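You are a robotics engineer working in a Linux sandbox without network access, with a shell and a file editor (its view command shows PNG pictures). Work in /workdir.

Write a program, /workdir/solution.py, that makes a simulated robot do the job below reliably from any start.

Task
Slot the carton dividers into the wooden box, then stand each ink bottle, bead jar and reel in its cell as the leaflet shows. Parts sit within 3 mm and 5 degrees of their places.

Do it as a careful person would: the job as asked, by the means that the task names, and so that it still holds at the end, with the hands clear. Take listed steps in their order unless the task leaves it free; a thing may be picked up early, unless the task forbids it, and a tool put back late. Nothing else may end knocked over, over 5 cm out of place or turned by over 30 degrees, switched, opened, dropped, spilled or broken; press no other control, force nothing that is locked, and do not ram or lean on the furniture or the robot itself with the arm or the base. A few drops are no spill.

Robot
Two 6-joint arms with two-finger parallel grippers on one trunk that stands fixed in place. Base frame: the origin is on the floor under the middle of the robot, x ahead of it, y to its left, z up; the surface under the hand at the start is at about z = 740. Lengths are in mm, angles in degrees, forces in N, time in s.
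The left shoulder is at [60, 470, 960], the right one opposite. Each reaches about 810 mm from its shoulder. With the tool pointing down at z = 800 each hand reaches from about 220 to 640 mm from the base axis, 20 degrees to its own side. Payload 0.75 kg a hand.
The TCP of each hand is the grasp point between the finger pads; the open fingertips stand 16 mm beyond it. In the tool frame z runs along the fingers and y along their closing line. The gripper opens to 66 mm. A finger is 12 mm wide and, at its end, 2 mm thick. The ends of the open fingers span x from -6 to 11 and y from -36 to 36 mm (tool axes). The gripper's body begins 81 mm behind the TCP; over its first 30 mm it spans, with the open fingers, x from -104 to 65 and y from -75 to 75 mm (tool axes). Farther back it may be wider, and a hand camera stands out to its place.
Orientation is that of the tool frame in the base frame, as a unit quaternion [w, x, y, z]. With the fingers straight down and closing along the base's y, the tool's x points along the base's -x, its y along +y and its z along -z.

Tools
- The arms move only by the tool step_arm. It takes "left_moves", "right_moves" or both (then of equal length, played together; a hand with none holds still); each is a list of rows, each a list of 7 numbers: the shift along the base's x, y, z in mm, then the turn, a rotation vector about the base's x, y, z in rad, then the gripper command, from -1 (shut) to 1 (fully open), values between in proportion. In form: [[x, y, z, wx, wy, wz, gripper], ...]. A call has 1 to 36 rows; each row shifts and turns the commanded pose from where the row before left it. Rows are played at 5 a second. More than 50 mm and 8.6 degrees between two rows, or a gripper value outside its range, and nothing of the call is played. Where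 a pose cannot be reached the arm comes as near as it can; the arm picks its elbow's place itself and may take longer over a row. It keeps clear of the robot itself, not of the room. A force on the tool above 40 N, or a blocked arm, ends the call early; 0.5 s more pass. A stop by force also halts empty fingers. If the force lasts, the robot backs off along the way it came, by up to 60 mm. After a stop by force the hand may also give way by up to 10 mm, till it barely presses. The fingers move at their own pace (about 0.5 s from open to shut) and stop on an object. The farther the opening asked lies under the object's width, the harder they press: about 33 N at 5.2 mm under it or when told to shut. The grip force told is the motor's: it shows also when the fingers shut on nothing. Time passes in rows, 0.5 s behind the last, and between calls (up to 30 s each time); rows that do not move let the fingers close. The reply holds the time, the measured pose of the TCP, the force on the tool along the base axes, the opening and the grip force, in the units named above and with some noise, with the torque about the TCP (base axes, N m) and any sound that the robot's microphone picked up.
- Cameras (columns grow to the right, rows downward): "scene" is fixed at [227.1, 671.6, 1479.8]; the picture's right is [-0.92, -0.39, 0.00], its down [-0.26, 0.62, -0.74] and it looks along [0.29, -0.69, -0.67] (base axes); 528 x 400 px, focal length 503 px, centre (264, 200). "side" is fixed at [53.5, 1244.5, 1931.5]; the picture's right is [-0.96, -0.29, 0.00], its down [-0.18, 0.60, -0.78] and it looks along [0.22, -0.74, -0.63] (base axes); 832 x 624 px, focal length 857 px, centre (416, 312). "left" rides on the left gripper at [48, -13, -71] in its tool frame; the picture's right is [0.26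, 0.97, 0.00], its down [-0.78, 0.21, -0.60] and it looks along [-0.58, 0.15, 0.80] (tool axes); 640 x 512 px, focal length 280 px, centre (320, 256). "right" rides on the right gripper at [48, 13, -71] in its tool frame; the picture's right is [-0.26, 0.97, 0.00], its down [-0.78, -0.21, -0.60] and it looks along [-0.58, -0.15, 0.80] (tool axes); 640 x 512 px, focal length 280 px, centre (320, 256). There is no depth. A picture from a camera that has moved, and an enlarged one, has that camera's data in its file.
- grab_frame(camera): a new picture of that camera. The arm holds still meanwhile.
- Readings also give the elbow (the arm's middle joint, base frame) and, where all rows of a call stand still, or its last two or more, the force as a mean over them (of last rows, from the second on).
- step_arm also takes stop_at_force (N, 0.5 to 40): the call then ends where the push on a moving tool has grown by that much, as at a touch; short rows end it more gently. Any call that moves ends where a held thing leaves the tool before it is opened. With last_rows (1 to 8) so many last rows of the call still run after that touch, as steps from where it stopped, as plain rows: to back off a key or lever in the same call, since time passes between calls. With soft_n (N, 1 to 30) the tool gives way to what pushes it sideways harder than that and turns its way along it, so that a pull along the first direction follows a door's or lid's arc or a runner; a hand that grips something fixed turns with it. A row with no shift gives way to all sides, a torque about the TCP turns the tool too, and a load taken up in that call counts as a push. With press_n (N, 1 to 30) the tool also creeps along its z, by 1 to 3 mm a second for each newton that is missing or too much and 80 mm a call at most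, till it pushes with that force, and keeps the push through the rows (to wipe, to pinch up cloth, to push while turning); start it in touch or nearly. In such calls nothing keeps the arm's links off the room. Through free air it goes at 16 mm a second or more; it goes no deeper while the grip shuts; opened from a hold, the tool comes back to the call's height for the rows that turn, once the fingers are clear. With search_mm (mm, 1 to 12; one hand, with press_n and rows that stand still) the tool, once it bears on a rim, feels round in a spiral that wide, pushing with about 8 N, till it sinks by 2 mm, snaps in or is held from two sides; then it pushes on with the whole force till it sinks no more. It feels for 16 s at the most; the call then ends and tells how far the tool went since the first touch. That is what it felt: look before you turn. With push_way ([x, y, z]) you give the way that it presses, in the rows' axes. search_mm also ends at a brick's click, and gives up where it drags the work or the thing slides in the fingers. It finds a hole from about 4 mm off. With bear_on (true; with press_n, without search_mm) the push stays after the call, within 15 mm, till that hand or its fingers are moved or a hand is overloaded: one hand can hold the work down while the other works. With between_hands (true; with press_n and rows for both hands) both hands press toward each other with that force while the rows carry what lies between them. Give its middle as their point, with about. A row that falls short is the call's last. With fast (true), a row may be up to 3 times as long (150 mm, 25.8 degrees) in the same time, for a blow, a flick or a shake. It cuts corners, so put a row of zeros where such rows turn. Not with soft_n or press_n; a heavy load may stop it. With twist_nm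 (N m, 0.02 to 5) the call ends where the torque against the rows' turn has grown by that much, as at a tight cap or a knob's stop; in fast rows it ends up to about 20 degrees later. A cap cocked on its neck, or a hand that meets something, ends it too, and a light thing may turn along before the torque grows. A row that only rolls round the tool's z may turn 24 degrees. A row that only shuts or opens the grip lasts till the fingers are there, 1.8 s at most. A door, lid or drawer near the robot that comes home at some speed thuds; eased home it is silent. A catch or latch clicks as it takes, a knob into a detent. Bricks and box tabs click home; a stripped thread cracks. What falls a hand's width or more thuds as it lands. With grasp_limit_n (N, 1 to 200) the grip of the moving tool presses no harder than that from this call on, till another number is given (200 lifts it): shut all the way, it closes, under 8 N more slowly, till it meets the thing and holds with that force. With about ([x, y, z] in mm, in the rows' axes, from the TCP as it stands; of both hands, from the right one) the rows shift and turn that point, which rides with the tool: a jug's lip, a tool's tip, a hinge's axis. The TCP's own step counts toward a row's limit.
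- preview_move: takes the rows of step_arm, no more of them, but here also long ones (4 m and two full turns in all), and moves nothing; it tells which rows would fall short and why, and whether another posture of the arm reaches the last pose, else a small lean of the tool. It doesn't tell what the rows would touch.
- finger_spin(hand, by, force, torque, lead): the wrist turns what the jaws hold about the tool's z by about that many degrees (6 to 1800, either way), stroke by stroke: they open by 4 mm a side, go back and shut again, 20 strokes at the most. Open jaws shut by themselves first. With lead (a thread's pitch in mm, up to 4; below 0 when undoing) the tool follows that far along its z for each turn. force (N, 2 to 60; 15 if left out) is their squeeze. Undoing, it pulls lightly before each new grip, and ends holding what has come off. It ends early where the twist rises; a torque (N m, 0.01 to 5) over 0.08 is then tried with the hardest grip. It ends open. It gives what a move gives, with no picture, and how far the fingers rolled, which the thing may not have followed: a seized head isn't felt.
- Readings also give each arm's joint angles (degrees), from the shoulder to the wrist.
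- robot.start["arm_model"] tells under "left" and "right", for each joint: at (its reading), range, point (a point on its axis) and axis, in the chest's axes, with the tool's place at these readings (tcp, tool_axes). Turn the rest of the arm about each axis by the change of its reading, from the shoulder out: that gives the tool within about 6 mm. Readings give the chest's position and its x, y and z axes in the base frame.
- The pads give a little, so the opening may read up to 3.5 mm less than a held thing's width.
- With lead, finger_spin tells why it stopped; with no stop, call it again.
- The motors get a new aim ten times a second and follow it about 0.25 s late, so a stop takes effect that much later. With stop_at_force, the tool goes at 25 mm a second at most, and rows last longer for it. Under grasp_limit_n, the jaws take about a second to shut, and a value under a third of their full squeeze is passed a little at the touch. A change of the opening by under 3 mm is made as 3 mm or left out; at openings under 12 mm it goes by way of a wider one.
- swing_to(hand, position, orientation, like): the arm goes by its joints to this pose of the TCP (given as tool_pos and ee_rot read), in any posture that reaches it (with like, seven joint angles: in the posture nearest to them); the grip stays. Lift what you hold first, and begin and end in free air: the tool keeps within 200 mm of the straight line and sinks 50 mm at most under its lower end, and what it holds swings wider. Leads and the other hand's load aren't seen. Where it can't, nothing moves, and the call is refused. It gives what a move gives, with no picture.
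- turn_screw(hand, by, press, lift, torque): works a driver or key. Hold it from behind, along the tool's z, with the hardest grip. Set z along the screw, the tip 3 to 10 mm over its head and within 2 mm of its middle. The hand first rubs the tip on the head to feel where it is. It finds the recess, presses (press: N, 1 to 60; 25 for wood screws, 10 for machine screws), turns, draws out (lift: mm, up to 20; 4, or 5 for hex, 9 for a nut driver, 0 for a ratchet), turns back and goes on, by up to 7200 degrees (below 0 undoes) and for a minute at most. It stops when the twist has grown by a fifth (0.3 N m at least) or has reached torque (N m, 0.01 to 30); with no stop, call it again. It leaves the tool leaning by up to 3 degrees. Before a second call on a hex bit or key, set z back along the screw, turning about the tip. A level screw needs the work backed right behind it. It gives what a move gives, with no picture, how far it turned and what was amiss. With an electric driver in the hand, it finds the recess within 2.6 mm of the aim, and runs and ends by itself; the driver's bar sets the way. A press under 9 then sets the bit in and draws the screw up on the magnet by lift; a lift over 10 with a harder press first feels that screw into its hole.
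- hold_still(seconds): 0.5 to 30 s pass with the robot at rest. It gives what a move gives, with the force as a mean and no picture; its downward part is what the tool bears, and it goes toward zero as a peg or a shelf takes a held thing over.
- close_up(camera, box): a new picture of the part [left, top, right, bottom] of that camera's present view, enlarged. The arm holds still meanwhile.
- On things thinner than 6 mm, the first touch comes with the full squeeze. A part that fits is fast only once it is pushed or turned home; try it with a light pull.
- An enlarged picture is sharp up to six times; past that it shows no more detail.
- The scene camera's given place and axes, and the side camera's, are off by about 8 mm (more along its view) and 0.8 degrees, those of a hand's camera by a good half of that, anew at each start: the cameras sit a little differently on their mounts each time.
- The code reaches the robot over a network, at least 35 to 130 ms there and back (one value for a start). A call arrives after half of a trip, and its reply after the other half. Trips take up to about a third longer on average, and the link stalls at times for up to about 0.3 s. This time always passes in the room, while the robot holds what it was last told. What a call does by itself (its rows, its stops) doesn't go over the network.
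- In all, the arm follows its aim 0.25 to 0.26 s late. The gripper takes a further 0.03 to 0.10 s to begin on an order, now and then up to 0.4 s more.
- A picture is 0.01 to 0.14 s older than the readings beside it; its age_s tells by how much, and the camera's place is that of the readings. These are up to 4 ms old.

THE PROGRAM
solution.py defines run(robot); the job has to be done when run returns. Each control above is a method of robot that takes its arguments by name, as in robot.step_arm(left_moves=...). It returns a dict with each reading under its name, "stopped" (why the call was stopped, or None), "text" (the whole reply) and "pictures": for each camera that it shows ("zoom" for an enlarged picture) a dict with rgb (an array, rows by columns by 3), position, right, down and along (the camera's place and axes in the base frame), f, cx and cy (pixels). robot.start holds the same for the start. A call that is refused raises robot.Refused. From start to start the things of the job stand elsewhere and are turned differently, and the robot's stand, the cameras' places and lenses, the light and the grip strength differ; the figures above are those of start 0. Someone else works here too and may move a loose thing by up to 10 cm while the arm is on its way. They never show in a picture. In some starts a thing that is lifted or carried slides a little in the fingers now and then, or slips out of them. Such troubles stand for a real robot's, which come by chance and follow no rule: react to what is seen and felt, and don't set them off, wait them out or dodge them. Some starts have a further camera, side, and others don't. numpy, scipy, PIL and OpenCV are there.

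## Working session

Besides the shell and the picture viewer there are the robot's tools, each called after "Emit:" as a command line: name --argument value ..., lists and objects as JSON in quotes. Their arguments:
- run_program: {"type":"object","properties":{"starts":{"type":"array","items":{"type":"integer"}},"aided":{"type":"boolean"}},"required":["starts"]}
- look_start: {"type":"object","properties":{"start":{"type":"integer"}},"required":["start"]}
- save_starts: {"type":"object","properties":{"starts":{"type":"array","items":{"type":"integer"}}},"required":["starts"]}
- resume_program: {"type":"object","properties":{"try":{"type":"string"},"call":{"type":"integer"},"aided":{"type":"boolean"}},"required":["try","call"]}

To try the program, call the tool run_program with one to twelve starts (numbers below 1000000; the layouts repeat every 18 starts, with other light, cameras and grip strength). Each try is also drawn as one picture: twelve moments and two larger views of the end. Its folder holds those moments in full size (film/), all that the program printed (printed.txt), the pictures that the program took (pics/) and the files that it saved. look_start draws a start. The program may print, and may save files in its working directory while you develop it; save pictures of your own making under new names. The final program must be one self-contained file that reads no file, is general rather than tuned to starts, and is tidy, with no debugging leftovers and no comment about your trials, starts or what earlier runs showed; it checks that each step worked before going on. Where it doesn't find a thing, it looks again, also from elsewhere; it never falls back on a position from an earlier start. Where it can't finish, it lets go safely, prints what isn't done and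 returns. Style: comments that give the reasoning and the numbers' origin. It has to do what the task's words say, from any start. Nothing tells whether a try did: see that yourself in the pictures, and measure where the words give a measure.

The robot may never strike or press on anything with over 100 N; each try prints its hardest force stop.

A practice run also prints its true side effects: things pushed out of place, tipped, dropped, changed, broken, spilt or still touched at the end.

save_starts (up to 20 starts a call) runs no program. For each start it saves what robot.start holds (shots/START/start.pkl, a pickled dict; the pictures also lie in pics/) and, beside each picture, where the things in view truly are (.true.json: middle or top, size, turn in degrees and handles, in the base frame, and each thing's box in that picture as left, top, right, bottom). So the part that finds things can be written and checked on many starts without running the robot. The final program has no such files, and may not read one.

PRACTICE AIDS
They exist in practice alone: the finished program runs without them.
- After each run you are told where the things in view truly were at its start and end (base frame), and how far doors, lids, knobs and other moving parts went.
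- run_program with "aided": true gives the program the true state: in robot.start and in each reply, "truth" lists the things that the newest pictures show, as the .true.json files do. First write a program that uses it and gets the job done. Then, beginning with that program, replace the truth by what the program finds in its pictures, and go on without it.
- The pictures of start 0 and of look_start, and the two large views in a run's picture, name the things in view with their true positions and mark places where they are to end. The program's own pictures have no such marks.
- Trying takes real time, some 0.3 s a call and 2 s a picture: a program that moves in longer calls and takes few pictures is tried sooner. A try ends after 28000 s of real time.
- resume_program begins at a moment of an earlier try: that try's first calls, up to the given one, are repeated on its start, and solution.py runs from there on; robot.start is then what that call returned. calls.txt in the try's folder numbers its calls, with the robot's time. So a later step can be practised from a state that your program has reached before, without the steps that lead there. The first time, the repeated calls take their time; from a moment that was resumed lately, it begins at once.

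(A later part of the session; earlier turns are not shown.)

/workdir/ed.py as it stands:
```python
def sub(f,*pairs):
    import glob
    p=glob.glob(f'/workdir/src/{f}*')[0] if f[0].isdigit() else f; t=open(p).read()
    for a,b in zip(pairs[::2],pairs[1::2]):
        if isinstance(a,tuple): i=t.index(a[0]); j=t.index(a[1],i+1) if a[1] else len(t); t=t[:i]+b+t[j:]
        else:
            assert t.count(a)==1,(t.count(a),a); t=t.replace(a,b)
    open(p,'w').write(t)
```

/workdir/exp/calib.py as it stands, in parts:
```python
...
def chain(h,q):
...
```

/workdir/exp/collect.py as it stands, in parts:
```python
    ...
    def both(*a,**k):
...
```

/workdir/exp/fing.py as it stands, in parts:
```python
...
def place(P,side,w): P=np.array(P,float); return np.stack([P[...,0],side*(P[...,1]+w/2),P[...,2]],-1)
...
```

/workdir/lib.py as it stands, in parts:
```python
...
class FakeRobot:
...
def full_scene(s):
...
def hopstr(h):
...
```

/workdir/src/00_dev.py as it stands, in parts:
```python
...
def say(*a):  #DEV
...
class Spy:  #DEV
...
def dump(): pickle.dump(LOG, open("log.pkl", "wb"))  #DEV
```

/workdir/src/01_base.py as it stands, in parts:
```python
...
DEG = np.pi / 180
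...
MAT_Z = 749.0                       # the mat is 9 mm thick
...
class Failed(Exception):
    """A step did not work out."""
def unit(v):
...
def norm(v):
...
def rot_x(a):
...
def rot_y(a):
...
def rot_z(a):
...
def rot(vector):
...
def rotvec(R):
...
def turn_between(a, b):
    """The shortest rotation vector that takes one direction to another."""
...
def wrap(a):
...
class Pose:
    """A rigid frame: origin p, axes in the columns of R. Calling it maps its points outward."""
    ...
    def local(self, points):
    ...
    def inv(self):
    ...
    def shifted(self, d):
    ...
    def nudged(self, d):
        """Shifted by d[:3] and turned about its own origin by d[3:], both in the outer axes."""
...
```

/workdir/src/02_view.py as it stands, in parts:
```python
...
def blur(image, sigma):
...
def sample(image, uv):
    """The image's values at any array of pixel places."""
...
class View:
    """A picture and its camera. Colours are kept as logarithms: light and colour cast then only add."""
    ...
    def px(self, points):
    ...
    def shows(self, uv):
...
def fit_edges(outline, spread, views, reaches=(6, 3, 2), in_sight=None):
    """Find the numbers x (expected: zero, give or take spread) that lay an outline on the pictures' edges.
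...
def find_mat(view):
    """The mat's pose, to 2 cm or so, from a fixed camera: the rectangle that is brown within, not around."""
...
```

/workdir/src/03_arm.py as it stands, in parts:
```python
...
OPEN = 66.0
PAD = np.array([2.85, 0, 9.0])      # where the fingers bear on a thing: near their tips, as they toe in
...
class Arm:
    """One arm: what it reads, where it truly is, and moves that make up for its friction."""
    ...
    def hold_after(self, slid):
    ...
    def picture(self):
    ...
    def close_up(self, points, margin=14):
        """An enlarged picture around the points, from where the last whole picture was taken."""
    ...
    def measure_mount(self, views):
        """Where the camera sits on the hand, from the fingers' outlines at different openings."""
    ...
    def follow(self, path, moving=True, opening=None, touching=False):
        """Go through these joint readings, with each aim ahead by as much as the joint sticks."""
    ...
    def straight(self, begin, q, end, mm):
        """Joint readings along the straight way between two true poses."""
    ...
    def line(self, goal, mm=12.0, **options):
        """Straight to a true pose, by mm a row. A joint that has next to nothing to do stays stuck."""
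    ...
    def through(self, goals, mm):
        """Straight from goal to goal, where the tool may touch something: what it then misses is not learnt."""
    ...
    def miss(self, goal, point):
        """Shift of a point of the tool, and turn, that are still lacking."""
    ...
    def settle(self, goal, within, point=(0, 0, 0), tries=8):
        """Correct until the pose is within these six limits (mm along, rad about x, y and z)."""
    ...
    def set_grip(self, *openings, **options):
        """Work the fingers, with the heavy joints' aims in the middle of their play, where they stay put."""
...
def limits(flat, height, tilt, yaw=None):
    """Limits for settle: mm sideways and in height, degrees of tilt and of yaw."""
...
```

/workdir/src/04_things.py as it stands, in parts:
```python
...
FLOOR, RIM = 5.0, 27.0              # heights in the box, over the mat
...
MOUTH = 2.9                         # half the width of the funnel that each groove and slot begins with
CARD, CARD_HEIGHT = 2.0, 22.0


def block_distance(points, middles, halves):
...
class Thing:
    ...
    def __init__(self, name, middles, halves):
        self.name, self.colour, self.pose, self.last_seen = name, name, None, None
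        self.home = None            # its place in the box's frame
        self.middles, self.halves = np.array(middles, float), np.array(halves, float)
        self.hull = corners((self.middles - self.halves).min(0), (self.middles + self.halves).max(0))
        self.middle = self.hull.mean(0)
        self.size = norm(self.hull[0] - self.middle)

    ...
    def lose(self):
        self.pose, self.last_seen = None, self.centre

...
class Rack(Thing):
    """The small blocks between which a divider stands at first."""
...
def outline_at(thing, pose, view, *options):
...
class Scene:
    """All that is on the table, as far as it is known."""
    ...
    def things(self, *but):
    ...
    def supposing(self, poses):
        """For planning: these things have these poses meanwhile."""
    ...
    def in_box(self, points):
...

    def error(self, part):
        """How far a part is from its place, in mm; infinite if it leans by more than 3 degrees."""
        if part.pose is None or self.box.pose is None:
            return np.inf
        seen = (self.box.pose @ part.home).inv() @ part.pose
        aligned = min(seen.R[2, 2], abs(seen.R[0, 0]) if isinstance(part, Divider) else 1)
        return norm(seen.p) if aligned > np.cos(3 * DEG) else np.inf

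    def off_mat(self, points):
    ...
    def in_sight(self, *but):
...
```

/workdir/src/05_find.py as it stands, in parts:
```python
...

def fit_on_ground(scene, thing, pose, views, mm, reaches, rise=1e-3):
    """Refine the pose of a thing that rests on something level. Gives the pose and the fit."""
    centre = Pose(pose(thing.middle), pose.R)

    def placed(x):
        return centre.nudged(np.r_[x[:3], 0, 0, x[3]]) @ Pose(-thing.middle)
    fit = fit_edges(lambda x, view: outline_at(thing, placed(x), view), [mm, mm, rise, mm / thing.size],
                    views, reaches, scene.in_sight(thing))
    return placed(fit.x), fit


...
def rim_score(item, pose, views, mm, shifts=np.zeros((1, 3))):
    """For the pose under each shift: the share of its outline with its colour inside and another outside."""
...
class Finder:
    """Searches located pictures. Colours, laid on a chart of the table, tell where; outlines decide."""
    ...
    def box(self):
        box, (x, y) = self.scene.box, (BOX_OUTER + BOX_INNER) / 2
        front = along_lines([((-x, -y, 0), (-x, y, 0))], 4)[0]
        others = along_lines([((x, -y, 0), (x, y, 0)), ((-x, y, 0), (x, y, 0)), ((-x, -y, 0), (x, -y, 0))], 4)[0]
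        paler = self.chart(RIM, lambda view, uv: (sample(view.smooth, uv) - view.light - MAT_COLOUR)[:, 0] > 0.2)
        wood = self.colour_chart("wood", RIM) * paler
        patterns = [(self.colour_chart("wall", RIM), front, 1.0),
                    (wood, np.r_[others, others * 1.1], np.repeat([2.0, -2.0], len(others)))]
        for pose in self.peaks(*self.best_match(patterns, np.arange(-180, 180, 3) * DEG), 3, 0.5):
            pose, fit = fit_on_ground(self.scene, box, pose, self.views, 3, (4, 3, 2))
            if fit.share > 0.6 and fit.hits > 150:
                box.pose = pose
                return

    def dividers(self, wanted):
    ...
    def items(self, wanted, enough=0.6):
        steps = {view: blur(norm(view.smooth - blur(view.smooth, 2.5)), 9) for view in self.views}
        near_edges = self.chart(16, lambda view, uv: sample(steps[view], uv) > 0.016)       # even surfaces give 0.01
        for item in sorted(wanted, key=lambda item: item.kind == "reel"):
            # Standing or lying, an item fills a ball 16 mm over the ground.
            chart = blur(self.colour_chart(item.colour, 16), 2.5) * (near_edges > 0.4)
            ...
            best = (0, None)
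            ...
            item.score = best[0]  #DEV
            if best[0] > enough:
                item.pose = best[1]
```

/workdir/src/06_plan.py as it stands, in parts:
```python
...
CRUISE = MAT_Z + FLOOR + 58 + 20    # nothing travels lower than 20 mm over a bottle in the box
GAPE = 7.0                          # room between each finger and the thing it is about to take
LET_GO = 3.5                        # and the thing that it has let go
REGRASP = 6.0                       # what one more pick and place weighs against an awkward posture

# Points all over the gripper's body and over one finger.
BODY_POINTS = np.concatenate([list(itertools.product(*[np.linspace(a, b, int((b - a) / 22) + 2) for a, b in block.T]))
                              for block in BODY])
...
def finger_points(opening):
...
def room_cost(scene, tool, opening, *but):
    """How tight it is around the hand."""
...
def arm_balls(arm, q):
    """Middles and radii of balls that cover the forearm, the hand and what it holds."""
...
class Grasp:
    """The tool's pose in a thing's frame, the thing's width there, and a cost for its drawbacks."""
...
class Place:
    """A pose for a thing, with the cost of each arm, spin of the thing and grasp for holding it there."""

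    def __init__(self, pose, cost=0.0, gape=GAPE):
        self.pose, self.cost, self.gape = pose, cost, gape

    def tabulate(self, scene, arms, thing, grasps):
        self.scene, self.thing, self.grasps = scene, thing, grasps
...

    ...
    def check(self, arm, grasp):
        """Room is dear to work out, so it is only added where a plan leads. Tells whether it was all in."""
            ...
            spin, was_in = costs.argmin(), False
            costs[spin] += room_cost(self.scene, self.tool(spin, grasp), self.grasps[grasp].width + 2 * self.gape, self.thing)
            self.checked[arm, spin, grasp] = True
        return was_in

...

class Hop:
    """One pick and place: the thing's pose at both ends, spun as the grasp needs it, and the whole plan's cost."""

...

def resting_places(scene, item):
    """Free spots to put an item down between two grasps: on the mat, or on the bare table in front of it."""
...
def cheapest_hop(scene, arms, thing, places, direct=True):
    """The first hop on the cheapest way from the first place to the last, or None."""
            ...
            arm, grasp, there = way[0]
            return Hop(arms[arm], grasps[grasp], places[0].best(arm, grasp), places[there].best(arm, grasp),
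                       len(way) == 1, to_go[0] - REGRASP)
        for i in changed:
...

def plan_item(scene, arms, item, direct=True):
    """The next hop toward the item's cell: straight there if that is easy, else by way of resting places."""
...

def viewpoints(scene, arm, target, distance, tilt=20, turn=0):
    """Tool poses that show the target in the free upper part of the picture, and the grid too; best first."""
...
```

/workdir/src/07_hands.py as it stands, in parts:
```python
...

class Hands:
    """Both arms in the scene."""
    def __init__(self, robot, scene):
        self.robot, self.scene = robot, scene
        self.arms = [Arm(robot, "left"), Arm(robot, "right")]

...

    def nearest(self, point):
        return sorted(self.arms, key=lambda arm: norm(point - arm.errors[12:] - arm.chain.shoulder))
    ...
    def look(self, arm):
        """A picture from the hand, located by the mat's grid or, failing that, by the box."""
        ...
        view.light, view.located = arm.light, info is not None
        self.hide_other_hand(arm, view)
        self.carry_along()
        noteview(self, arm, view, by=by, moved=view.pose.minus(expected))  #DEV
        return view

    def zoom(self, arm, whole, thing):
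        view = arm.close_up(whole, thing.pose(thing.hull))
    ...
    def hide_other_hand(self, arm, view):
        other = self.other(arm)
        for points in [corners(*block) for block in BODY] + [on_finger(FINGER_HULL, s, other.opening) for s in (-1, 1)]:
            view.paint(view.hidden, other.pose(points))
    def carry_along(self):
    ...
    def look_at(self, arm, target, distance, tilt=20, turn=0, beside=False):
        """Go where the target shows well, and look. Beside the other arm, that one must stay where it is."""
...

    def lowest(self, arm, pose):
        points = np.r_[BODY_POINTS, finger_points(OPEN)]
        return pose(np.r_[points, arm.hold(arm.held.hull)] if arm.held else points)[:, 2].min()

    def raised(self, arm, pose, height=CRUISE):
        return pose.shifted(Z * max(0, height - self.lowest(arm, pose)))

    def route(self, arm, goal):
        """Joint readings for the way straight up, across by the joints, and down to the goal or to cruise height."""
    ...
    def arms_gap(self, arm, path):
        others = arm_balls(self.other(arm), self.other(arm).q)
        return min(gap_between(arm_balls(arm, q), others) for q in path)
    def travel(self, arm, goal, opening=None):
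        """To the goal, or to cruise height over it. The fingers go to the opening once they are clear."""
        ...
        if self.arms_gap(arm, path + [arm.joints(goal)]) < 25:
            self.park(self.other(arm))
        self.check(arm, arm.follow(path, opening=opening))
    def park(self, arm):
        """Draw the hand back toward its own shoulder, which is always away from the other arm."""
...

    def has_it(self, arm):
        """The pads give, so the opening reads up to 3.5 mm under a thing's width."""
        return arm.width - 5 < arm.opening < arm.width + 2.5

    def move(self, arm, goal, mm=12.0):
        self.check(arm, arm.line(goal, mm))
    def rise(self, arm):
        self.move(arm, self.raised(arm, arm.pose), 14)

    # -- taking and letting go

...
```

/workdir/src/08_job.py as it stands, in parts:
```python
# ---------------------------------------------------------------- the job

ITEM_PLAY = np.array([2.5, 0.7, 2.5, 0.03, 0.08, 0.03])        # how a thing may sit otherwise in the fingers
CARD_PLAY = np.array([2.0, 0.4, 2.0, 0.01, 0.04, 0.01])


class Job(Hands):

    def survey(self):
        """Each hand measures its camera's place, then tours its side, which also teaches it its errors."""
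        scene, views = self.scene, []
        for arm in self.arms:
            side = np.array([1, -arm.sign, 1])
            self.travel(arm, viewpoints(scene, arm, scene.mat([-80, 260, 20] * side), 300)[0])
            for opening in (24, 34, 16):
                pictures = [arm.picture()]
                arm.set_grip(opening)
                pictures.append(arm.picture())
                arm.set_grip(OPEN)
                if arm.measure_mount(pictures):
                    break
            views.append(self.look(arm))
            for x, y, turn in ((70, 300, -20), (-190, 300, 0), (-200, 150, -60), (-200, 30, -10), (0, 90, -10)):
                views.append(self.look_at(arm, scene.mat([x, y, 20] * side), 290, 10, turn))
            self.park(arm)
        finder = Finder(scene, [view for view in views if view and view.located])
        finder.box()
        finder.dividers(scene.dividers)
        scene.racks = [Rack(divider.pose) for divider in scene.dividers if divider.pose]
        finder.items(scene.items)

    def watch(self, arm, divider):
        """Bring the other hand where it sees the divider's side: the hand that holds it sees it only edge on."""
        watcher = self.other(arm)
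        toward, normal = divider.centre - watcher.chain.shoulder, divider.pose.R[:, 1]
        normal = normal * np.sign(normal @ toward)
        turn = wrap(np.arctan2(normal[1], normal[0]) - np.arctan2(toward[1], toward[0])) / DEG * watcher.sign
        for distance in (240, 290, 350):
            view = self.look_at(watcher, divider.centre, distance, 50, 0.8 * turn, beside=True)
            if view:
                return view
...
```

```bash
cd /workdir && ./py - <<'E'
from ed import sub
sub('04','self.pose, self.last_seen = name, name, None, None','self.pose, self.last_pose = name, name, None, None',
'self.pose, self.last_seen = None, self.centre','self.pose, self.last_pose = None, self.pose',
'''    def error(self, part):''','''    def move_box(self, pose):
        """The box is loose, and what is in it goes along."""
        before = self.box.pose = self.box.pose or self.box.last_pose
        for part in self.parts:
            if self.error(part) < IN_CELL:
                part.pose = pose @ before.inv() @ part.pose
        self.box.pose = pose

    def error(self, part):''',
'CARD, CARD_HEIGHT = 2.0, 22.0\n','CARD, CARD_HEIGHT = 2.0, 22.0\nIN_CELL = 8.0                       # as far as an item can be from the middle of its cell\n')
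sub('05','''                box.pose = pose
                return
''','''                self.scene.move_box(pose)
                return
''',
'''            if best[0] > enough:
                item.pose = best[1]
''','''            if best[0] > enough:
                item.pose = best[1]
                foot, top = self.scene.off_mat(item.pose([0 * Z, item.height * Z]))
                if item.kind != "bottle" and top < foot - 1:
                    item.pose = end_for_end(item)       # the ends look alike from afar; it may have toppled off the mat

    def all_lost(self):
        lost = self.scene.lost()
        if self.scene.box in lost:
            self.box()
        self.dividers([thing for thing in lost if isinstance(thing, Divider)])
        self.items([thing for thing in lost if isinstance(thing, Item)])
''',
'''def fit_on_ground(''','''def end_for_end(item):
    return item.pose @ Pose(Z * item.height, rot_x(np.pi))


def lid_is_at_foot(scene, jar, view):
    """Beads show in a jar up to its plain lid. Tells whether a near picture has them at the supposed top."""
    toward = unit(jar.pose.local(view.pose.p) * [1, 1, 0]) * jar.radius
    band = np.array([rot_z(a * DEG) @ toward + Z * z for a in range(-50, 51, 4) for z in np.arange(3.5, 10, 0.8)])
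    speckle, amounts = norm(view.smooth - blur(view.smooth, 3)), []
    for pose in (jar.pose, end_for_end(jar) @ Pose(R=rot_z(-2 * np.arctan2(toward[1], toward[0])))):
        uv = view.px(pose(band))
        use = view.shows(uv) & scene.in_sight(jar)(view, pose(band))
        amounts.append(np.median(sample(speckle, uv[use])) if use.sum() > 40 else np.nan)
    say("  speckle", np.array(amounts) * 10)  #DEV
    return amounts[1] > 1.5 * amounts[0]


def fit_on_ground(''')
sub('06',
('    def __init__(self, pose, cost=0.0, gape=GAPE):','    def tabulate'),'''    def __init__(self, pose, cost=0.0, gape=GAPE, other_hand=None):
        self.pose, self.cost, self.gape, self.other_hand = pose, cost, gape, other_hand

''',
'''            costs[spin] += room_cost(self.scene, self.tool(spin, grasp), self.grasps[grasp].width + 2 * self.gape, self.thing)
''','''            with self.scene.supposing({self.scene.gripper: self.other_hand}):
                costs[spin] += room_cost(self.scene, self.tool(spin, grasp), self.grasps[grasp].width + 2 * self.gape, self.thing)
''',
('class Hop:','def resting_places'),'''class Meeting(Place):
    """In the air between the shoulders. The hand that brings a divider there should keep to its own side."""

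    def __init__(self, scene, arm):
        super().__init__(Pose([scene.mat.p[0] - 100, arm.errors[13], CRUISE + 45], rot_z(np.pi / 2)))
        self.across = arm.sign * Y

    def tabulate(self, scene, arms, thing, grasps):
        super().tabulate(scene, arms, thing, grasps)
        over = (self.tools.p - self.pose.p) @ self.across + (self.across @ self.tools.R @ BODY_POINTS.T).max(-1)
        self.table += np.clip(over + 30, 0, None) / 12


class Hop:
    """One pick and place: the thing's pose at both ends, spun as the grasp needs it, and the whole plan's cost."""

    def __init__(self, arm, grasp, gape, start, end, last, cost):
        self.arm, self.grasp, self.gape = arm, grasp, gape
        self.start, self.end, self.last, self.cost = start, end, last, cost


def cost_of(hop):
    return hop.cost if hop else np.inf


''',
'return Hop(arms[arm], grasps[grasp], places[0].best(arm, grasp), places[there].best(arm, grasp),\n                       len(way) == 1, to_go[0] - REGRASP)',
'return Hop(arms[arm], grasps[grasp], places[0].gape, places[0].best(arm, grasp),\n                       places[there].best(arm, grasp), len(way) == 1, to_go[0] - REGRASP)',
('def plan_item(','def viewpoints'),'''def here_and_home(scene, part):
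    return (Place(part.pose, gape=LET_GO if scene.in_box(part.centre) else GAPE),
            Place(scene.box.pose @ part.home, gape=LET_GO))


def plan_item(scene, arms, item, direct=True):
    """The next hop toward the item's cell: straight there if that is easy, else by way of resting places."""
    here, home = here_and_home(scene, item)
    hop = cheapest_hop(scene, arms, item, [here, home]) if direct else None
    if cost_of(hop) > REGRASP:
        hop = cheapest_hop(scene, arms, item, [here, *resting_places(scene, item), home], direct)
    return hop


def plan_taking_over(scene, taker, divider, pose, other_hand):
    return cheapest_hop(scene, [taker], divider, [Place(pose, other_hand=other_hand), here_and_home(scene, divider)[1]])


def plan_divider(scene, arms, divider):
    """Straight to its grooves or, where one arm can't well reach both them and the divider, to the other hand."""
    here, home = here_and_home(scene, divider)
    best = cheapest_hop(scene, arms, divider, [here, home])
    for giver in arms:
        if cost_of(best) > HAND_OVER and giver.partner.held is not divider:
            hop = cheapest_hop(scene, [giver], divider, [here, Meeting(scene, giver)])
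            if hop:
                # Only slotting it in needs a good posture: the way to the meeting counts for little.
                onward = plan_taking_over(scene, giver.partner, divider, hop.end, hop.end @ hop.grasp.tool)
                hop.last, hop.cost = False, HAND_OVER + hop.cost / 4 + cost_of(onward)
                best = hop if hop.cost < cost_of(best) else best
    return best


''',
'REGRASP = 6.0                       # what one more pick and place weighs against an awkward posture\n',
'REGRASP, HAND_OVER = 6.0, 3.0       # what one more pick and place, or a change of hands, weighs against a poor posture\n')
sub('07',
('        self.arms = [Arm(robot','    def nearest'),'''        self.arms = left, right = [Arm(robot, "left"), Arm(robot, "right")]
        left.partner, right.partner = right, left

''',
'''        self.hide_other_hand(arm, view)
        self.carry_along()
''','''        arm.view = view
        self.hide_other_hand(arm, view)
        self.carry_along()
''',
('    def zoom(','        self.hide_other_hand'),'''    def zoom(self, arm, thing):
        view = arm.close_up(thing.pose(thing.hull))
''',
'        other = self.other(arm)\n','        other = arm.partner\n',
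('    def lowest(','    def raised'),'''    def lowest(self, arm, pose):
        """How far down the hand reaches, with what it holds, even if that has swivelled a little."""
        points = [BODY_POINTS, finger_points(OPEN)]
        if arm.held:
            points += [arm.hold_after(arm.slid + [0, 0, 0, 0, a * DEG, 0])(arm.held.hull) for a in (-12, 12)]
        return pose(np.concatenate(points))[:, 2].min()

''',
'others = arm_balls(self.other(arm), self.other(arm).q)','others = arm_balls(arm.partner, arm.partner.q)',
'self.park(self.other(arm))','self.park(arm.partner)',
('    def has_it(','    def move('),'''    def has_it(self, arm):
        """A divider keeps the fingers 1.1 mm apart."""
        return arm.opening > arm.empty + 0.5

''',
('    # -- taking and letting go',None),'''    # -- measuring

    def refit(self, thing, views, mm=2.5):
        """Correct a resting thing's pose from near pictures. Gives None if they don't show its place."""
        scale = max(view.f / norm(thing.centre - view.pose.p) for view in views)
        pose, fit = fit_on_ground(self.scene, thing, thing.pose, views, mm, (max(3, 1.5 * mm * scale), 4, 2, 2),
                                  0.02 if thing is self.scene.box else 0.3 if views[0].located else 1.0)
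        say("  refit", thing.name, views[0].located, pose(thing.middle) - thing.centre, fit.share, fit.shown)  #DEV
        if fit.share < 0.45 or fit.hits < 10:
            return None if fit.shown < 20 else False
        if thing is self.scene.box:
            self.scene.move_box(pose)
        thing.pose = pose
        return True

    def confirm(self, thing, views, mm=2.5):
        if self.refit(thing, views, mm) is False and not self.refit(thing, views, 2.5 * mm):
            thing.lose()
            raise Failed(f"the {thing.name} is not where it was")

    def confirm_neighbours(self, thing, view):
        """One of them that has been moved might now stand where the hand is about to go."""
        for item in self.scene.items:
            if item is not thing and item.pose and norm(item.centre - thing.centre) < 170 and view.located:
                fit = fit_on_ground(self.scene, item, item.pose, [view], 2.5, (6, 3, 2))[1]
                if fit.shown > 30 and fit.share < 0.3:
                    item.lose()
                    raise Failed(f"the {item.name} is not where it was")

    def measure_hold(self, arm, views):
        """Correct the held thing's pose in the tool. It may have slid along the pads or swivelled between them."""
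        thing, tool = arm.held, arm.pose

        def fitted(start, spread):
            fit = fit_edges(lambda x, view: outline_at(thing, tool @ arm.hold_after(start + x), view), spread, views,
                            (8, 4, 2, 2), self.scene.in_sight(thing))
            colour = rim_score(thing, tool @ arm.hold_after(start + fit.x), views, 1.5)[0]
            return fit.hits / (fit.shown + 4) + colour / 4, start + fit.x
        best = fitted(arm.slid * ALONG_PADS, thing.PLAY)
        first = best[0]  #DEV
        if best[0] < 0.8:
            slides = np.array(list(itertools.product(np.arange(-12, 13, 1.5), [0], np.arange(-9, 16, 1.5))))
            guesses = []
            for swivel in np.arange(-60 * DEG, 60 * DEG, 2 / thing.size):
                score = rim_score(thing, tool @ arm.hold_after(np.r_[0, 0, 0, Y * swivel]), views, 2.5, slides @ tool.R.T)
                guesses.append((score.max(), np.r_[slides[score.argmax()], Y * swivel]))
            for _, guess in sorted(guesses, key=lambda g: -g[0])[:4]:
                other = fitted(guess, 2 * thing.PLAY)
                best = other if other[0] > best[0] + 0.06 else best
        say("  hold", thing.name, first, best[0], best[1][:3], best[1][3:] / DEG, "opening", arm.opening)  #DEV
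        if best[0] > 0.55:
            arm.slid = best[1]
            self.carry_along()
        return best[0] > 0.55

    def watch(self, arm, target, normal=None):
        """Bring the other hand where it sees from the side what this one holds, if need be along a normal."""
        watcher, points = arm.partner, arm.held.pose(arm.held.skin)
        points, toward, turn = np.r_[points, points + target - arm.held.centre], target - watcher.chain.shoulder, 0
        if normal is not None:
            normal = normal * np.sign(normal @ toward)
            turn = 0.8 * wrap(np.arctan2(normal[1], normal[0]) - np.arctan2(toward[1], toward[0])) / DEG * watcher.sign

        def serves(view):
            sight = (target - view.pose.p) * [1, 1, 0]
            return (view.located and 130 < norm(sight) < 330 and view.shows(view.px(points)).mean() > 0.7
                    and (normal is None or unit(sight) @ normal > 0.85))
        for distance, tilt in ((270, 52), (320, 52), (250, 42), (380, 45)):
            if watcher.view and serves(watcher.view):
                return
            self.look_at(watcher, (target + arm.held.centre) / 2, distance, tilt, turn, beside=True)
        if not watcher.view:
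            raise Failed(f"there is no room to watch the {arm.held.name}")

    def inspect(self, arm):
        """Measure the box and the held thing from both hands at one moment."""
        views = [self.zoom(arm.partner, arm.held), self.look(arm)]
        self.confirm(self.scene.box, views, 1.2)
        return self.measure_hold(arm, views)

    # -- taking and letting go

    def grip(self, arm, thing, grasp):
        """Centre the open fingers on the thing and shut them."""
        arm.settle(thing.pose @ grasp.tool, limits(0.8, 1.8, 1.2), PAD, 5)
        say("  at grasp", arm.miss(thing.pose @ grasp.tool, PAD) * [1, 1, 1, 57.3, 57.3, 57.3])  #DEV
        hold, opening = arm.pose.inv() @ thing.pose, arm.grip
        arm.set_grip(grasp.width + 4, grasp.width + 1, 0)
        say("  shut", grasp.width, arm.opening, arm.squeeze)  #DEV
        # The pads give, so the opening reads up to 3.5 mm under a thing's width.
        if not (self.has_it(arm) and grasp.width - 5 < arm.opening < grasp.width + 2.5):
            arm.set_grip(opening)
            thing.lose()
            raise Failed(f"the {arm.hand} hand missed the {thing.name}")
        pinched = hold(hold.local(PAD) * ([1, 0, 1] if isinstance(thing, Divider) else Z))
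        arm.held, arm.width = thing, grasp.width
        arm.gripped, arm.slid = hold.shifted(-Y * pinched[1]), np.zeros(6)      # the fingers push it to their middle

    def take(self, thing, hop):
        arm, grasp = hop.arm, hop.grasp
        thing.pose, mm = hop.start, 0.7 if isinstance(thing, Divider) else 2.5
        self.travel(arm, thing.pose @ grasp.tool, OPEN)
        view = self.look(arm)
        self.confirm(thing, [view], mm)
        self.confirm_neighbours(thing, view)
        if thing.name.endswith("jar") and not thing.stands and lid_is_at_foot(self.scene, thing, view):
            thing.pose = end_for_end(thing)
            raise Failed(f"the {thing.name} lies the other way round")
        over = self.raised(arm, thing.pose @ grasp.tool, CRUISE - 12)
        self.check(arm, arm.line(over, opening=grasp.width + 2 * hop.gape))
        arm.settle(over, limits(hop.gape / 4, 4, 1.5), PAD, 4)
        self.move(arm, (thing.pose @ grasp.tool).shifted(2 * Z), 9)
        self.confirm(thing, [self.look(arm)], mm)
        self.grip(arm, thing, grasp)
        self.rise(arm)

    def let_go(self, arm):
        self.carry_along()
        arm.held = None
        arm.set_grip(arm.opening, arm.opening + 3, arm.width + 2 * LET_GO)


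''',
'''        self.move(arm, self.raised(arm, arm.pose), 14)
''','''        """Straight up to cruise height; slowly while the fingers, or what they hold, are still among things."""
        low = arm.pose.shifted(10 * Z)
        path = arm.straight(arm.pose, arm.q, low, 3.5)
        self.check(arm, arm.follow(path + arm.straight(low, path[-1], self.raised(arm, low), 14)))
''',
'class Hands:','ALONG_PADS = np.array([1, 0, 1, 0, 1, 0])       # the shifts and the turn by which a held thing can slide\n\n\nclass Hands:')
open('src/08_job.py','w').write('''# ---------------------------------------------------------------- putting the parts in

GOOD = 1.9      # of the 3 mm that are allowed, the rest is left for the error of measuring


class Placer(Hands):
    """The ways in which a hop ends. Each begins with the part in the hand."""

    def as_planned(self, hop):
        """Whether the part still sits in the fingers about as the plan has it."""
        hold, planned = hop.arm.hold, hop.grasp.tool
        return norm(hold.local(PAD) - planned(PAD)) < 4 and hold.R[:, 2] @ planned.R[2] > np.cos(6 * DEG)

    def hand_over(self, divider, hop):
        giver, taker = hop.arm, hop.arm.partner
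        self.travel(giver, hop.end @ giver.hold.inv())
        self.watch(giver, divider.centre)
        if not self.inspect(giver):
            raise Failed("the divider can't be made out in the hand")
        if not self.as_planned(hop):
            return
        onward = plan_taking_over(self.scene, taker, divider, divider.pose, giver.pose)
        if not onward:
            raise Failed("the other hand can't get at the divider")
        giver.gripped = giver.gripped @ divider.pose.inv() @ onward.start
        # The open fingers straddle the divider's plane, so within that plane they can't hit it.
        goal = onward.start @ onward.grasp.tool
        back = -divider.pose.R[:, 0] * np.sign(divider.pose.R[1, 0] * taker.sign)
        waiting = goal.shifted(70 * back + 35 * Z)
        if self.arms_gap(taker, self.route(taker, waiting)) < 15:
            self.park(taker)
        self.check(taker, taker.follow(self.route(taker, waiting), opening=40))
        self.look(taker)
        self.move(taker, goal.shifted(22 * Z))
        self.move(taker, goal, 6)
        self.look(giver)
        self.measure_hold(giver, [self.look(taker)])
        self.check(giver, None)
        self.check(taker, taker.set_grip(28, CARD + 2 * GAPE))
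        self.grip(taker, divider, onward.grasp)
        self.let_go(giver)
        giver.set_grip(30)
        self.move(giver, giver.pose.shifted(30 * Z - 50 * back))
        self.park(giver)
        self.check(taker, None)

    def slot_in(self, divider, hop):
        """The grooves leave only 1 mm lengthwise. So one end goes in first, and is drawn up against its wall."""
        arm, box = hop.arm, self.scene.box
        seat, corner = box.pose.inv() @ hop.end, -divider.half * X

        def tool(inward, over_rim, other_end_higher=0):
            R = rot_y(-other_end_higher / (2 * divider.half))
            return box.pose @ seat @ Pose(corner + [inward, 0, CARD_HEIGHT + over_rim] - R @ corner, R) @ arm.hold.inv()

        def heights():
            """Of the two ends over the floor."""
            if not self.inspect(arm):
                raise Failed("the divider can't be made out in the hand")
            ends = (box.pose @ seat).local(divider.pose([corner, -corner]))
            say("  ends", ends - [corner, -corner], arm.force)  #DEV
            return ends[:, 2]

        def lower(mm, *goals):
            self.check(arm, arm.through([tool(*goal) for goal in goals], mm))
            return heights()
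        self.travel(arm, tool(0, 0))
        self.watch(arm, box.pose(seat.p + RIM * Z), hop.end.R[:, 1])
        heights()
        if not self.as_planned(hop):
            return
        for attempt in range(4):
            draw = -1.5 - attempt * 0.7
            lower(8, (1.5, 12, 16))
            self.move(arm, tool(1.5, 5, 16), 4)
            arm.settle(tool(1.5, 5, 16), limits(0.9, 2.5, 0.8, 0.4), arm.hold(corner / 2), 5)
            if (lower(3, (1.5, -8, 16))[0] < CARD_HEIGHT - 3
                    and lower(2, (draw, -8, 16), (draw, -8, 8), (draw, -9, 0)).max() < CARD_HEIGHT - 3
                    and any(lower(3, (0, -CARD_HEIGHT + short)).max() < 4 for short in (1, -1))):
                break
            self.move(arm, arm.pose.shifted(Z * max(2, MAT_Z + RIM + 6 - divider.pose(divider.hull)[:, 2].min())), 4)
        else:
            raise Failed("the divider does not go into its grooves")
        self.let_go(arm)
        divider.pose = box.pose @ seat
        self.rise(arm)
        views = [self.zoom(arm.partner, box), self.look(arm)]
        self.confirm(box, views, 1.2)
        self.measure_seat(divider, views)

    def measure_seat(self, divider, views):
        """The grooves leave a divider nothing but to stand too high, at one end or both."""
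        def fitted(height):
            fit = fit_edges(lambda x, view: outline_at(divider, seat @ Pose(Z * height).nudged(x), view),
                            [0.3, 0.3, 2, 0.01, 0.02, 0.002], views, (6, 3, 2), self.scene.in_sight(divider))
            return fit.share - 0.02 * height, fit.shown, seat @ Pose(Z * height).nudged(fit.x)
        seat = self.scene.box.pose @ divider.home
        share, shown, pose = max(map(fitted, (0, 2.5, 5)), key=lambda found: found[0])
        say("  seat", share, shown, seat.local(pose([-divider.half * X, divider.half * X])))  #DEV
        if share > 0.4:
            divider.pose = pose
        elif shown > 30:
            divider.lose()

    def carrying_to(self, hop, end, height):
        """The tool's pose for the item at that height over its end pose, as it now sits in the fingers."""
        planned, hold = (end @ hop.grasp.tool).R, hop.arm.hold
        R = rot(turn_between(planned @ hold.R[:, 2], end.R[:, 2])) @ planned
        return Pose(end.p + Z * height - R @ hold.p, R)

    def set_down(self, thing, hop):
        arm = hop.arm
        self.travel(arm, self.carrying_to(hop, hop.end, 0))
        self.measure_hold(arm, [self.look(arm)])
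        if not self.as_planned(hop):
            return
        self.move(arm, self.carrying_to(hop, hop.end, 10), 10)
        self.measure_hold(arm, [self.look(arm)])
        self.check(arm, arm.through([self.carrying_to(hop, hop.end, -1)], 3))
        self.let_go(arm)
        thing.pose = hop.end
        self.rise(arm)
        self.confirm(thing, [self.look(arm)])

    def stand_in_cell(self, item, hop):
        arm, box = hop.arm, self.scene.box

        def tool(height):
            return self.carrying_to(hop, Pose(box.pose(item.home.p), hop.end.R), height)
        self.travel(arm, tool(0))
        self.watch(arm, box.pose(60 * Z))
        self.inspect(arm)
        if not self.as_planned(hop):
            return
        self.move(arm, tool(CARD_HEIGHT + 9), 10)
        self.inspect(arm)
        if not self.as_planned(hop):
            return
        arm.settle(tool(CARD_HEIGHT + 9), limits(1.5, 4, 1.5), arm.hold.p, 4)
        self.check(arm, arm.through([tool(5)], 6))
        self.inspect(arm)
        if norm(item.pose.p - box.pose(item.home.p)) > 13:
            raise Failed(f"the {item.name} does not go into its cell")
        for last_try in (False, False, True):
            self.move(arm, tool(0.5), 2)
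            arm.settle(tool(0.5), limits(0.6, 1.5, 1.2), arm.hold.p, 4)
            say("  down", arm.miss(tool(0), arm.hold.p) * [1, 1, 1, 57.3, 57.3, 57.3], arm.force)  #DEV
            grasp = Grasp(Pose(box.pose(item.home.p), hop.end.R).inv() @ tool(0), arm.width)
            self.let_go(arm)
            item.pose = Pose(box.pose(item.home.p), hop.end.R)
            views = [self.look(arm)]
            self.confirm(box, views, 1.2)
            self.confirm(item, views)
            say("  placed", box.pose.local(item.pose.p) - item.home.p)  #DEV
            if self.scene.error(item) < GOOD - 0.3 or last_try:
                break
            self.grip(arm, item, grasp)
            self.move(arm, tool(3), 2)
        self.rise(arm)


''')
open('src/09_job.py','w').write('''# ---------------------------------------------------------------- the job

class Job(Placer):

    # Where a hand looks on its side: x and y from the mat's middle, and how it is turned.
    TOUR = ((-80, 260, 0), (70, 300, -20), (-190, 300, 0), (-200, 150, -60), (-200, 30, -10), (0, 90, -10))

    def __init__(self, robot, scene):
        super().__init__(robot, scene)
        self.unfound, self.tours = [], 0
        # Far rows first and the middle before the sides: a leaning hand then passes over empty cells.
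        self.order = sorted(scene.items, key=lambda item: (-item.home.p[0], abs(item.home.p[1])))

    def know_hand(self, arm):
        """Measure where the camera sits on the hand, and what the opening reads with nothing in the fingers."""
        x, y, _ = self.TOUR[0]
        self.travel(arm, viewpoints(self.scene, arm, self.scene.mat([x, -arm.sign * y, 20]), 300)[0])
        arm.set_grip(0, 0, 0)
        arm.empty = arm.opening
        say("empty", arm.empty, arm.squeeze)  #DEV
        for opening in (24, 34, 16):
            pictures = []
            for step in (opening, OPEN):
                arm.set_grip(step)
                pictures.append(arm.picture())
            if arm.measure_mount(pictures):
                return

    def find_in(self, views):
        views = [view for view in views if view and view.located]
        if views:
            Finder(self.scene, views).all_lost()
        say("found; lost:", [t.name for t in self.scene.lost()])  #DEV

    def search(self):
        """Look for all that is missing: where it last was, then everywhere, from other angles each time."""
        scene = self.scene
        for thing in scene.lost():
            if thing.last_pose and not thing.pose:
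                spot = np.r_[thing.last_pose(thing.middle)[:2], MAT_Z + 20]
                self.find_in([self.look_at(self.nearest(spot)[0], spot, 290, 10, turn) for turn in (20, -45)])
        for _ in range(2):
            if scene.lost():
                views, (shift, swing) = [], ((0, 0), (50, -35), (-30, 30))[self.tours % 3]
                for arm in self.arms:
                    views += [self.look_at(arm, scene.mat([x + shift, -arm.sign * (y - shift), 20]), 290, 10, turn + swing)
                              for x, y, turn in self.TOUR]
                    self.park(arm)
                self.tours += 1
                self.find_in(views)
        self.unfound = scene.lost()
        scene.racks = scene.racks or [Rack(divider.pose) for divider in scene.dividers if divider.pose]

    def recover(self):
        """After a failed step: note what has left a hand, and get both hands up and clear."""
        for arm in self.arms:
            if arm.held and not self.has_it(arm):
                arm.held.lose()
                arm.held = None
        for arm in self.arms:
            if self.lowest(arm, arm.pose) < CRUISE - 10:
                self.rise(arm)

    def plan(self, part, direct):
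        """The part to move next, and how. That is a neighbour if it stands in the way."""
        scene = self.scene
        if isinstance(part, Divider):
            return part, plan_divider(scene, self.arms, part)
        hop = plan_item(scene, self.arms, part, direct)
        if hop is None and not any(arm.held for arm in self.arms):
            loose = [item for item in scene.items if item is not part and item.pose and scene.error(item) > IN_CELL]
            for neighbour in sorted(loose, key=lambda item: norm(item.centre - part.centre))[:4]:
                with scene.supposing({neighbour: None}):
                    helps = plan_item(scene, self.arms, part, direct)
                aside = helps and plan_item(scene, self.arms, neighbour, False)
                if aside:
                    return neighbour, aside
        return part, hop

    def carry_out(self, part, hop):
        say(part.name, hopstr(hop))  #DEV
        if hop.arm.held is not part:
            self.take(part, hop)
        if isinstance(part, Divider):
            (self.slot_in if hop.last else self.hand_over)(part, hop)
        else:
            (self.stand_in_cell if hop.last else self.set_down)(part, hop)

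    def bring(self, part, direct=True):
        """Hop by hop to its place or, if not direct, to a resting place. After a mishap, look and plan anew."""
        scene, failures = self.scene, 0
        for _ in range(16):
            try:
                self.recover()
                if set(scene.lost()) - set(self.unfound):
                    self.search()
                held = next((arm.held for arm in self.arms if arm.held), None)
                if not part.pose or not scene.box.pose or failures > 5 or (not held and scene.error(part) < GOOD):
                    break
                mover, hop = self.plan(held or part, direct and held in (None, part))
                if not hop:
                    print(f"No way to move the {mover.name} just now.")
                    break
                self.carry_out(mover, hop)
                if not direct and mover is part and not hop.arm.held:
                    break
            except (Failed, self.robot.Refused) as failure:
                print(f"While bringing the {part.name}: {failure}.")
                failures += 1
        self.empty_hands()

    def empty_hands(self):
        """Put down whatever is still held: an item on a free spot, a divider back in a rack."""
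        for arm in self.arms * 3:
            try:
                self.recover()
                thing = arm.held
                if thing:
                    places = resting_places(self.scene, thing) if isinstance(thing, Item) else [
                        Place(rack.pose) for rack in self.scene.racks if self.scene.distance(rack.pose([15 * Z]), thing)[0] > 3]
                    hops = [cheapest_hop(self.scene, [arm], thing, [Place(thing.pose), place]) for place in places]
                    if any(hops):
                        self.set_down(thing, min(hops, key=cost_of))
            except (Failed, self.robot.Refused) as failure:
                print(f"While emptying the {arm.hand} hand: {failure}.")

    def fetch_from_behind(self):
        """An item behind the box is reached low over it. Where earlier ones would bar that, it comes forward now."""
        scene = self.scene
        for n, item in enumerate(self.order):
            if n and item.pose and scene.box.pose and norm(item.centre - scene.box.centre) < 300:
                with scene.supposing({earlier: scene.box.pose @ earlier.home for earlier in self.order[:n]}):
                    in_turn = cost_of(plan_item(scene, self.arms, item))
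                if in_turn > REGRASP:
                    with scene.supposing({earlier: None for earlier in self.order[:n]}):
                        early = cost_of(plan_item(scene, self.arms, item, False))
                    say("behind?", item.name, in_turn, early)  #DEV
                    if early + 2 < in_turn:
                        self.bring(item, direct=False)

    def check_box(self):
        """Measure all that is in the box afresh, from above."""
        scene, views = self.scene, []
        for arm in self.arms:
            view = self.look_at(arm, scene.box.pose([0, -30 * arm.sign, 40]), 210, 12)
            if view and view.located:
                views.append(self.zoom(arm, scene.box))
            self.park(arm)
        if views:
            self.confirm(scene.box, views, 1.2)
            for part in scene.parts:
                if scene.error(part) < IN_CELL:
                    if isinstance(part, Divider):
                        self.measure_seat(part, views)
                    elif self.refit(part, views) is False:
                        part.lose()
        say("errors", np.array([scene.error(part) for part in scene.parts]), scene.mat.local(scene.box.pose.p), rotvec(scene.mat.R.T @ scene.box.pose.R) / DEG)  #DEV

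    def undone(self):
        return [part for part in self.scene.dividers + self.order if self.scene.error(part) >= GOOD]

    def work(self):
        for arm in self.arms:
            self.know_hand(arm)
        for divider in self.scene.dividers:
            self.bring(divider)
        self.fetch_from_behind()
        for _ in range(4):
            for part in self.undone():
                self.bring(part)
            self.unfound = []
            try:
                if self.scene.box.pose:
                    self.check_box()
            except Failed as failure:
                print(f"While checking the box: {failure}.")
            if not self.undone():
                return


def run(robot):
    robot = Spy(robot)  #DEV
    job = Job(robot, Scene(find_mat(View(robot.start["pictures"]["scene"]))[0]))
    try:
        job.work()
    except (Failed, robot.Refused) as failure:
        print(f"Stopping: {failure}.")
        job.empty_hands()
    finally:  #DEV
        dump()  #DEV
    wrong = [part.name for part in job.undone() if job.scene.error(part) > 3]
    print(" " * 3000)  #DEV
    print("Not in place: " + ", ".join(wrong) + "." if wrong else "All parts are in place.")
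''')
E
sed -i '/^def hopstr/,+2d' lib.py; sed -i 's/R=FakeRobot(s); return S,\[Arm(R,h) for h in(.left.,.right.)\]/return S,Hands(FakeRobot(s),S).arms/' lib.py
cat > exp/t12.py <<'E'
from lib import *
import time
class Dry(Job):
    def recover(s): pass
    def search(s): s.unfound=s.scene.lost()
    def check_box(s): pass
    def know_hand(s,a): pass
    def carry_out(s,part,hop):
        O.append(part.name.split()[0]+':'+hopstr(hop).replace(' x0','').replace(' h17','').replace(' ',''))
        for a in s.arms: a.held=None
        part.pose=hop.end
        if isinstance(part,Divider) and not hop.last:
            t=hop.arm.partner; h=plan_taking_over(s.scene,t,part,hop.end,hop.end@hop.grasp.tool); part.pose=h.start
            t.held,t.width,t.gripped=part,2.,h.grasp.tool.inv()
FakeRobot.Refused=KeyError
import lib; lib.say=lambda *a: O.append('[%s %.1f %.1f]'%(a[1].split()[0],a[2],a[3]))
for s in map(int,sys.argv[1:]):
    S,A=full_scene(s); t0=time.time(); O=[]; J=Dry(FakeRobot(s),S); J.work()
    print(s,*O,'UNDONE',[p.name for p in J.undone() if p.pose],'%.0fs'%(time.time()-t0),flush=True)
E
(./py exp/t12.py 0 1 2 3 4 5 6 7 8 > /tmp/a 2>&1 & ./py exp/t12.py 9 10 11 12 13 14 15 16 17 > /tmp/b 2>&1; wait); cat /tmp/a /tmp/b
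```

```text
0 long:L35x-64>(3.2) long:L20fx-64>(1.7) short:L45f>444,0(4.4) short:R20fx-41>(0.0) short:L45f>444,0(4.6) short:R25fx-41h16>(0.1) short:L30>(0.9) UNDONE [] 0s
1 long:L25fx-63>(1.9) long:L25x-22>(1.4) short:L35>(4.3) short:L30>(0.7) short:L15f>(0.1) UNDONE [] 0s
2 long:L25x-22>(1.5) long:L30fx22>(1.3) short:L30>(0.6) short:L15f>(0.0) short:L10f>(0.0) UNDONE [] 0s
3 long:L35x-64>(3.2) long:L20fx-64>(1.7) short:L45f>444,0(4.4) short:R20fx-41>(0.0) short:L45f>444,0(4.6) short:R25fx-41h16>(0.1) short:L30>(0.9) UNDONE [] 0s
4 long:L35x-64>(3.1) long:L20fx-64>(1.7) short:L45f>444,0(4.4) short:R20fx-41>(0.0) short:L45f>444,0(4.6) short:R25fx-41h16>(0.1) short:L30>(0.9) UNDONE [] 0s
5 long:L20fx-64>444,0(4.0) long:R30fx-22>(0.1) long:L35x-64>(2.8) short:L45f>444,0(4.4) short:R20fx-41>(0.0) short:L45f>444,0(4.4) short:R20fx-41>(0.0) short:L45f>444,0(4.5) short:R25fx-41h16>(0.0) UNDONE [] 0s
6 long:L35x-64>(3.2) long:L20fx-64>(1.7) short:L45f>444,0(4.4) short:R20fx-41>(0.0) short:L45f>444,0(4.6) short:R25fx-41h16>(0.1) short:L30>(0.9) UNDONE [] 0s
7 long:L35x-64>(3.2) long:L20fx-64>(1.7) short:L45f>444,0(4.4) short:R20fx-41>(0.0) short:L45f>444,0(4.6) short:R25fx-41h16>(0.1) short:L30>(0.9) UNDONE [] 0s
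8 long:L35x-64>(3.2) long:L20fx-64>(1.7) short:L45f>444,0(4.4) short:R20fx-41>(0.0) short:L45f>444,0(4.6) short:R25fx-41h16>(0.1) short:L30>(0.9) UNDONE [] 0s
9 long:L35x-64>(3.1) long:L20fx-64>(1.7) short:L45f>444,0(4.4) short:R20fx-41>(0.0) short:L45f>444,0(4.6) short:R25fx-41h16>(0.1) short:L30>(0.9) UNDONE [] 0s
10 long:L25x-22>(1.5) long:L30fx22>(1.3) short:L30>(0.6) short:L15f>(0.0) short:L10f>(0.0) UNDONE [] 0s
11 long:L20fx-64>444,0(4.0) long:R30fx-22>(0.1) long:L35x-64>(2.8) short:L45f>444,0(4.4) short:R20fx-41>(0.0) short:L45f>444,0(4.4) short:R20fx-41>(0.0) short:L45f>444,0(4.5) short:R25fx-41h16>(0.0) UNDONE [] 0s
12 long:L35x-64>(3.2) long:L20fx-64>(1.7) short:L45f>444,0(4.4) short:R20fx-41>(0.0) short:L45f>444,0(4.6) short:R25fx-41h16>(0.1) short:L30>(0.9) UNDONE [] 0s
13 long:L25x-22>(1.5) long:L30fx22>(1.3) short:L30>(0.6) short:L15f>(0.0) short:L10f>(0.0) UNDONE [] 0s
14 long:L25fx-63>(1.9) long:L25x-22>(1.4) short:L35>(4.4) short:L30>(0.7) short:L15f>(0.1) UNDONE [] 0s
15 long:L35x-64>(3.2) long:L20fx-64>(1.7) short:L45f>444,0(4.4) short:R20fx-41>(0.0) short:L45f>444,0(4.6) short:R25fx-41h16>(0.1) short:L30>(0.9) UNDONE [] 0s
16 long:L20fx-64>444,0(3.7) long:R20fx-22>(0.0) long:L25fx-63>444,0(3.8) long:R20fx-22>(0.0) short:L45f>444,0(4.4) short:R20fx-41>(0.0) short:L45f>444,0(4.4) short:R20fx-41>(0.0) short:L45f>444,0(4.4) short:R20fx-41>(0.0) UNDONE [] 0s
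17 long:L35x-64>(3.2) long:L20fx-64>(1.7) short:L45f>444,0(4.4) short:R20fx-41>(0.0) short:L45f>444,0(4.6) short:R25fx-41h16>(0.1) short:L30>(0.9) UNDONE [] 0s
```

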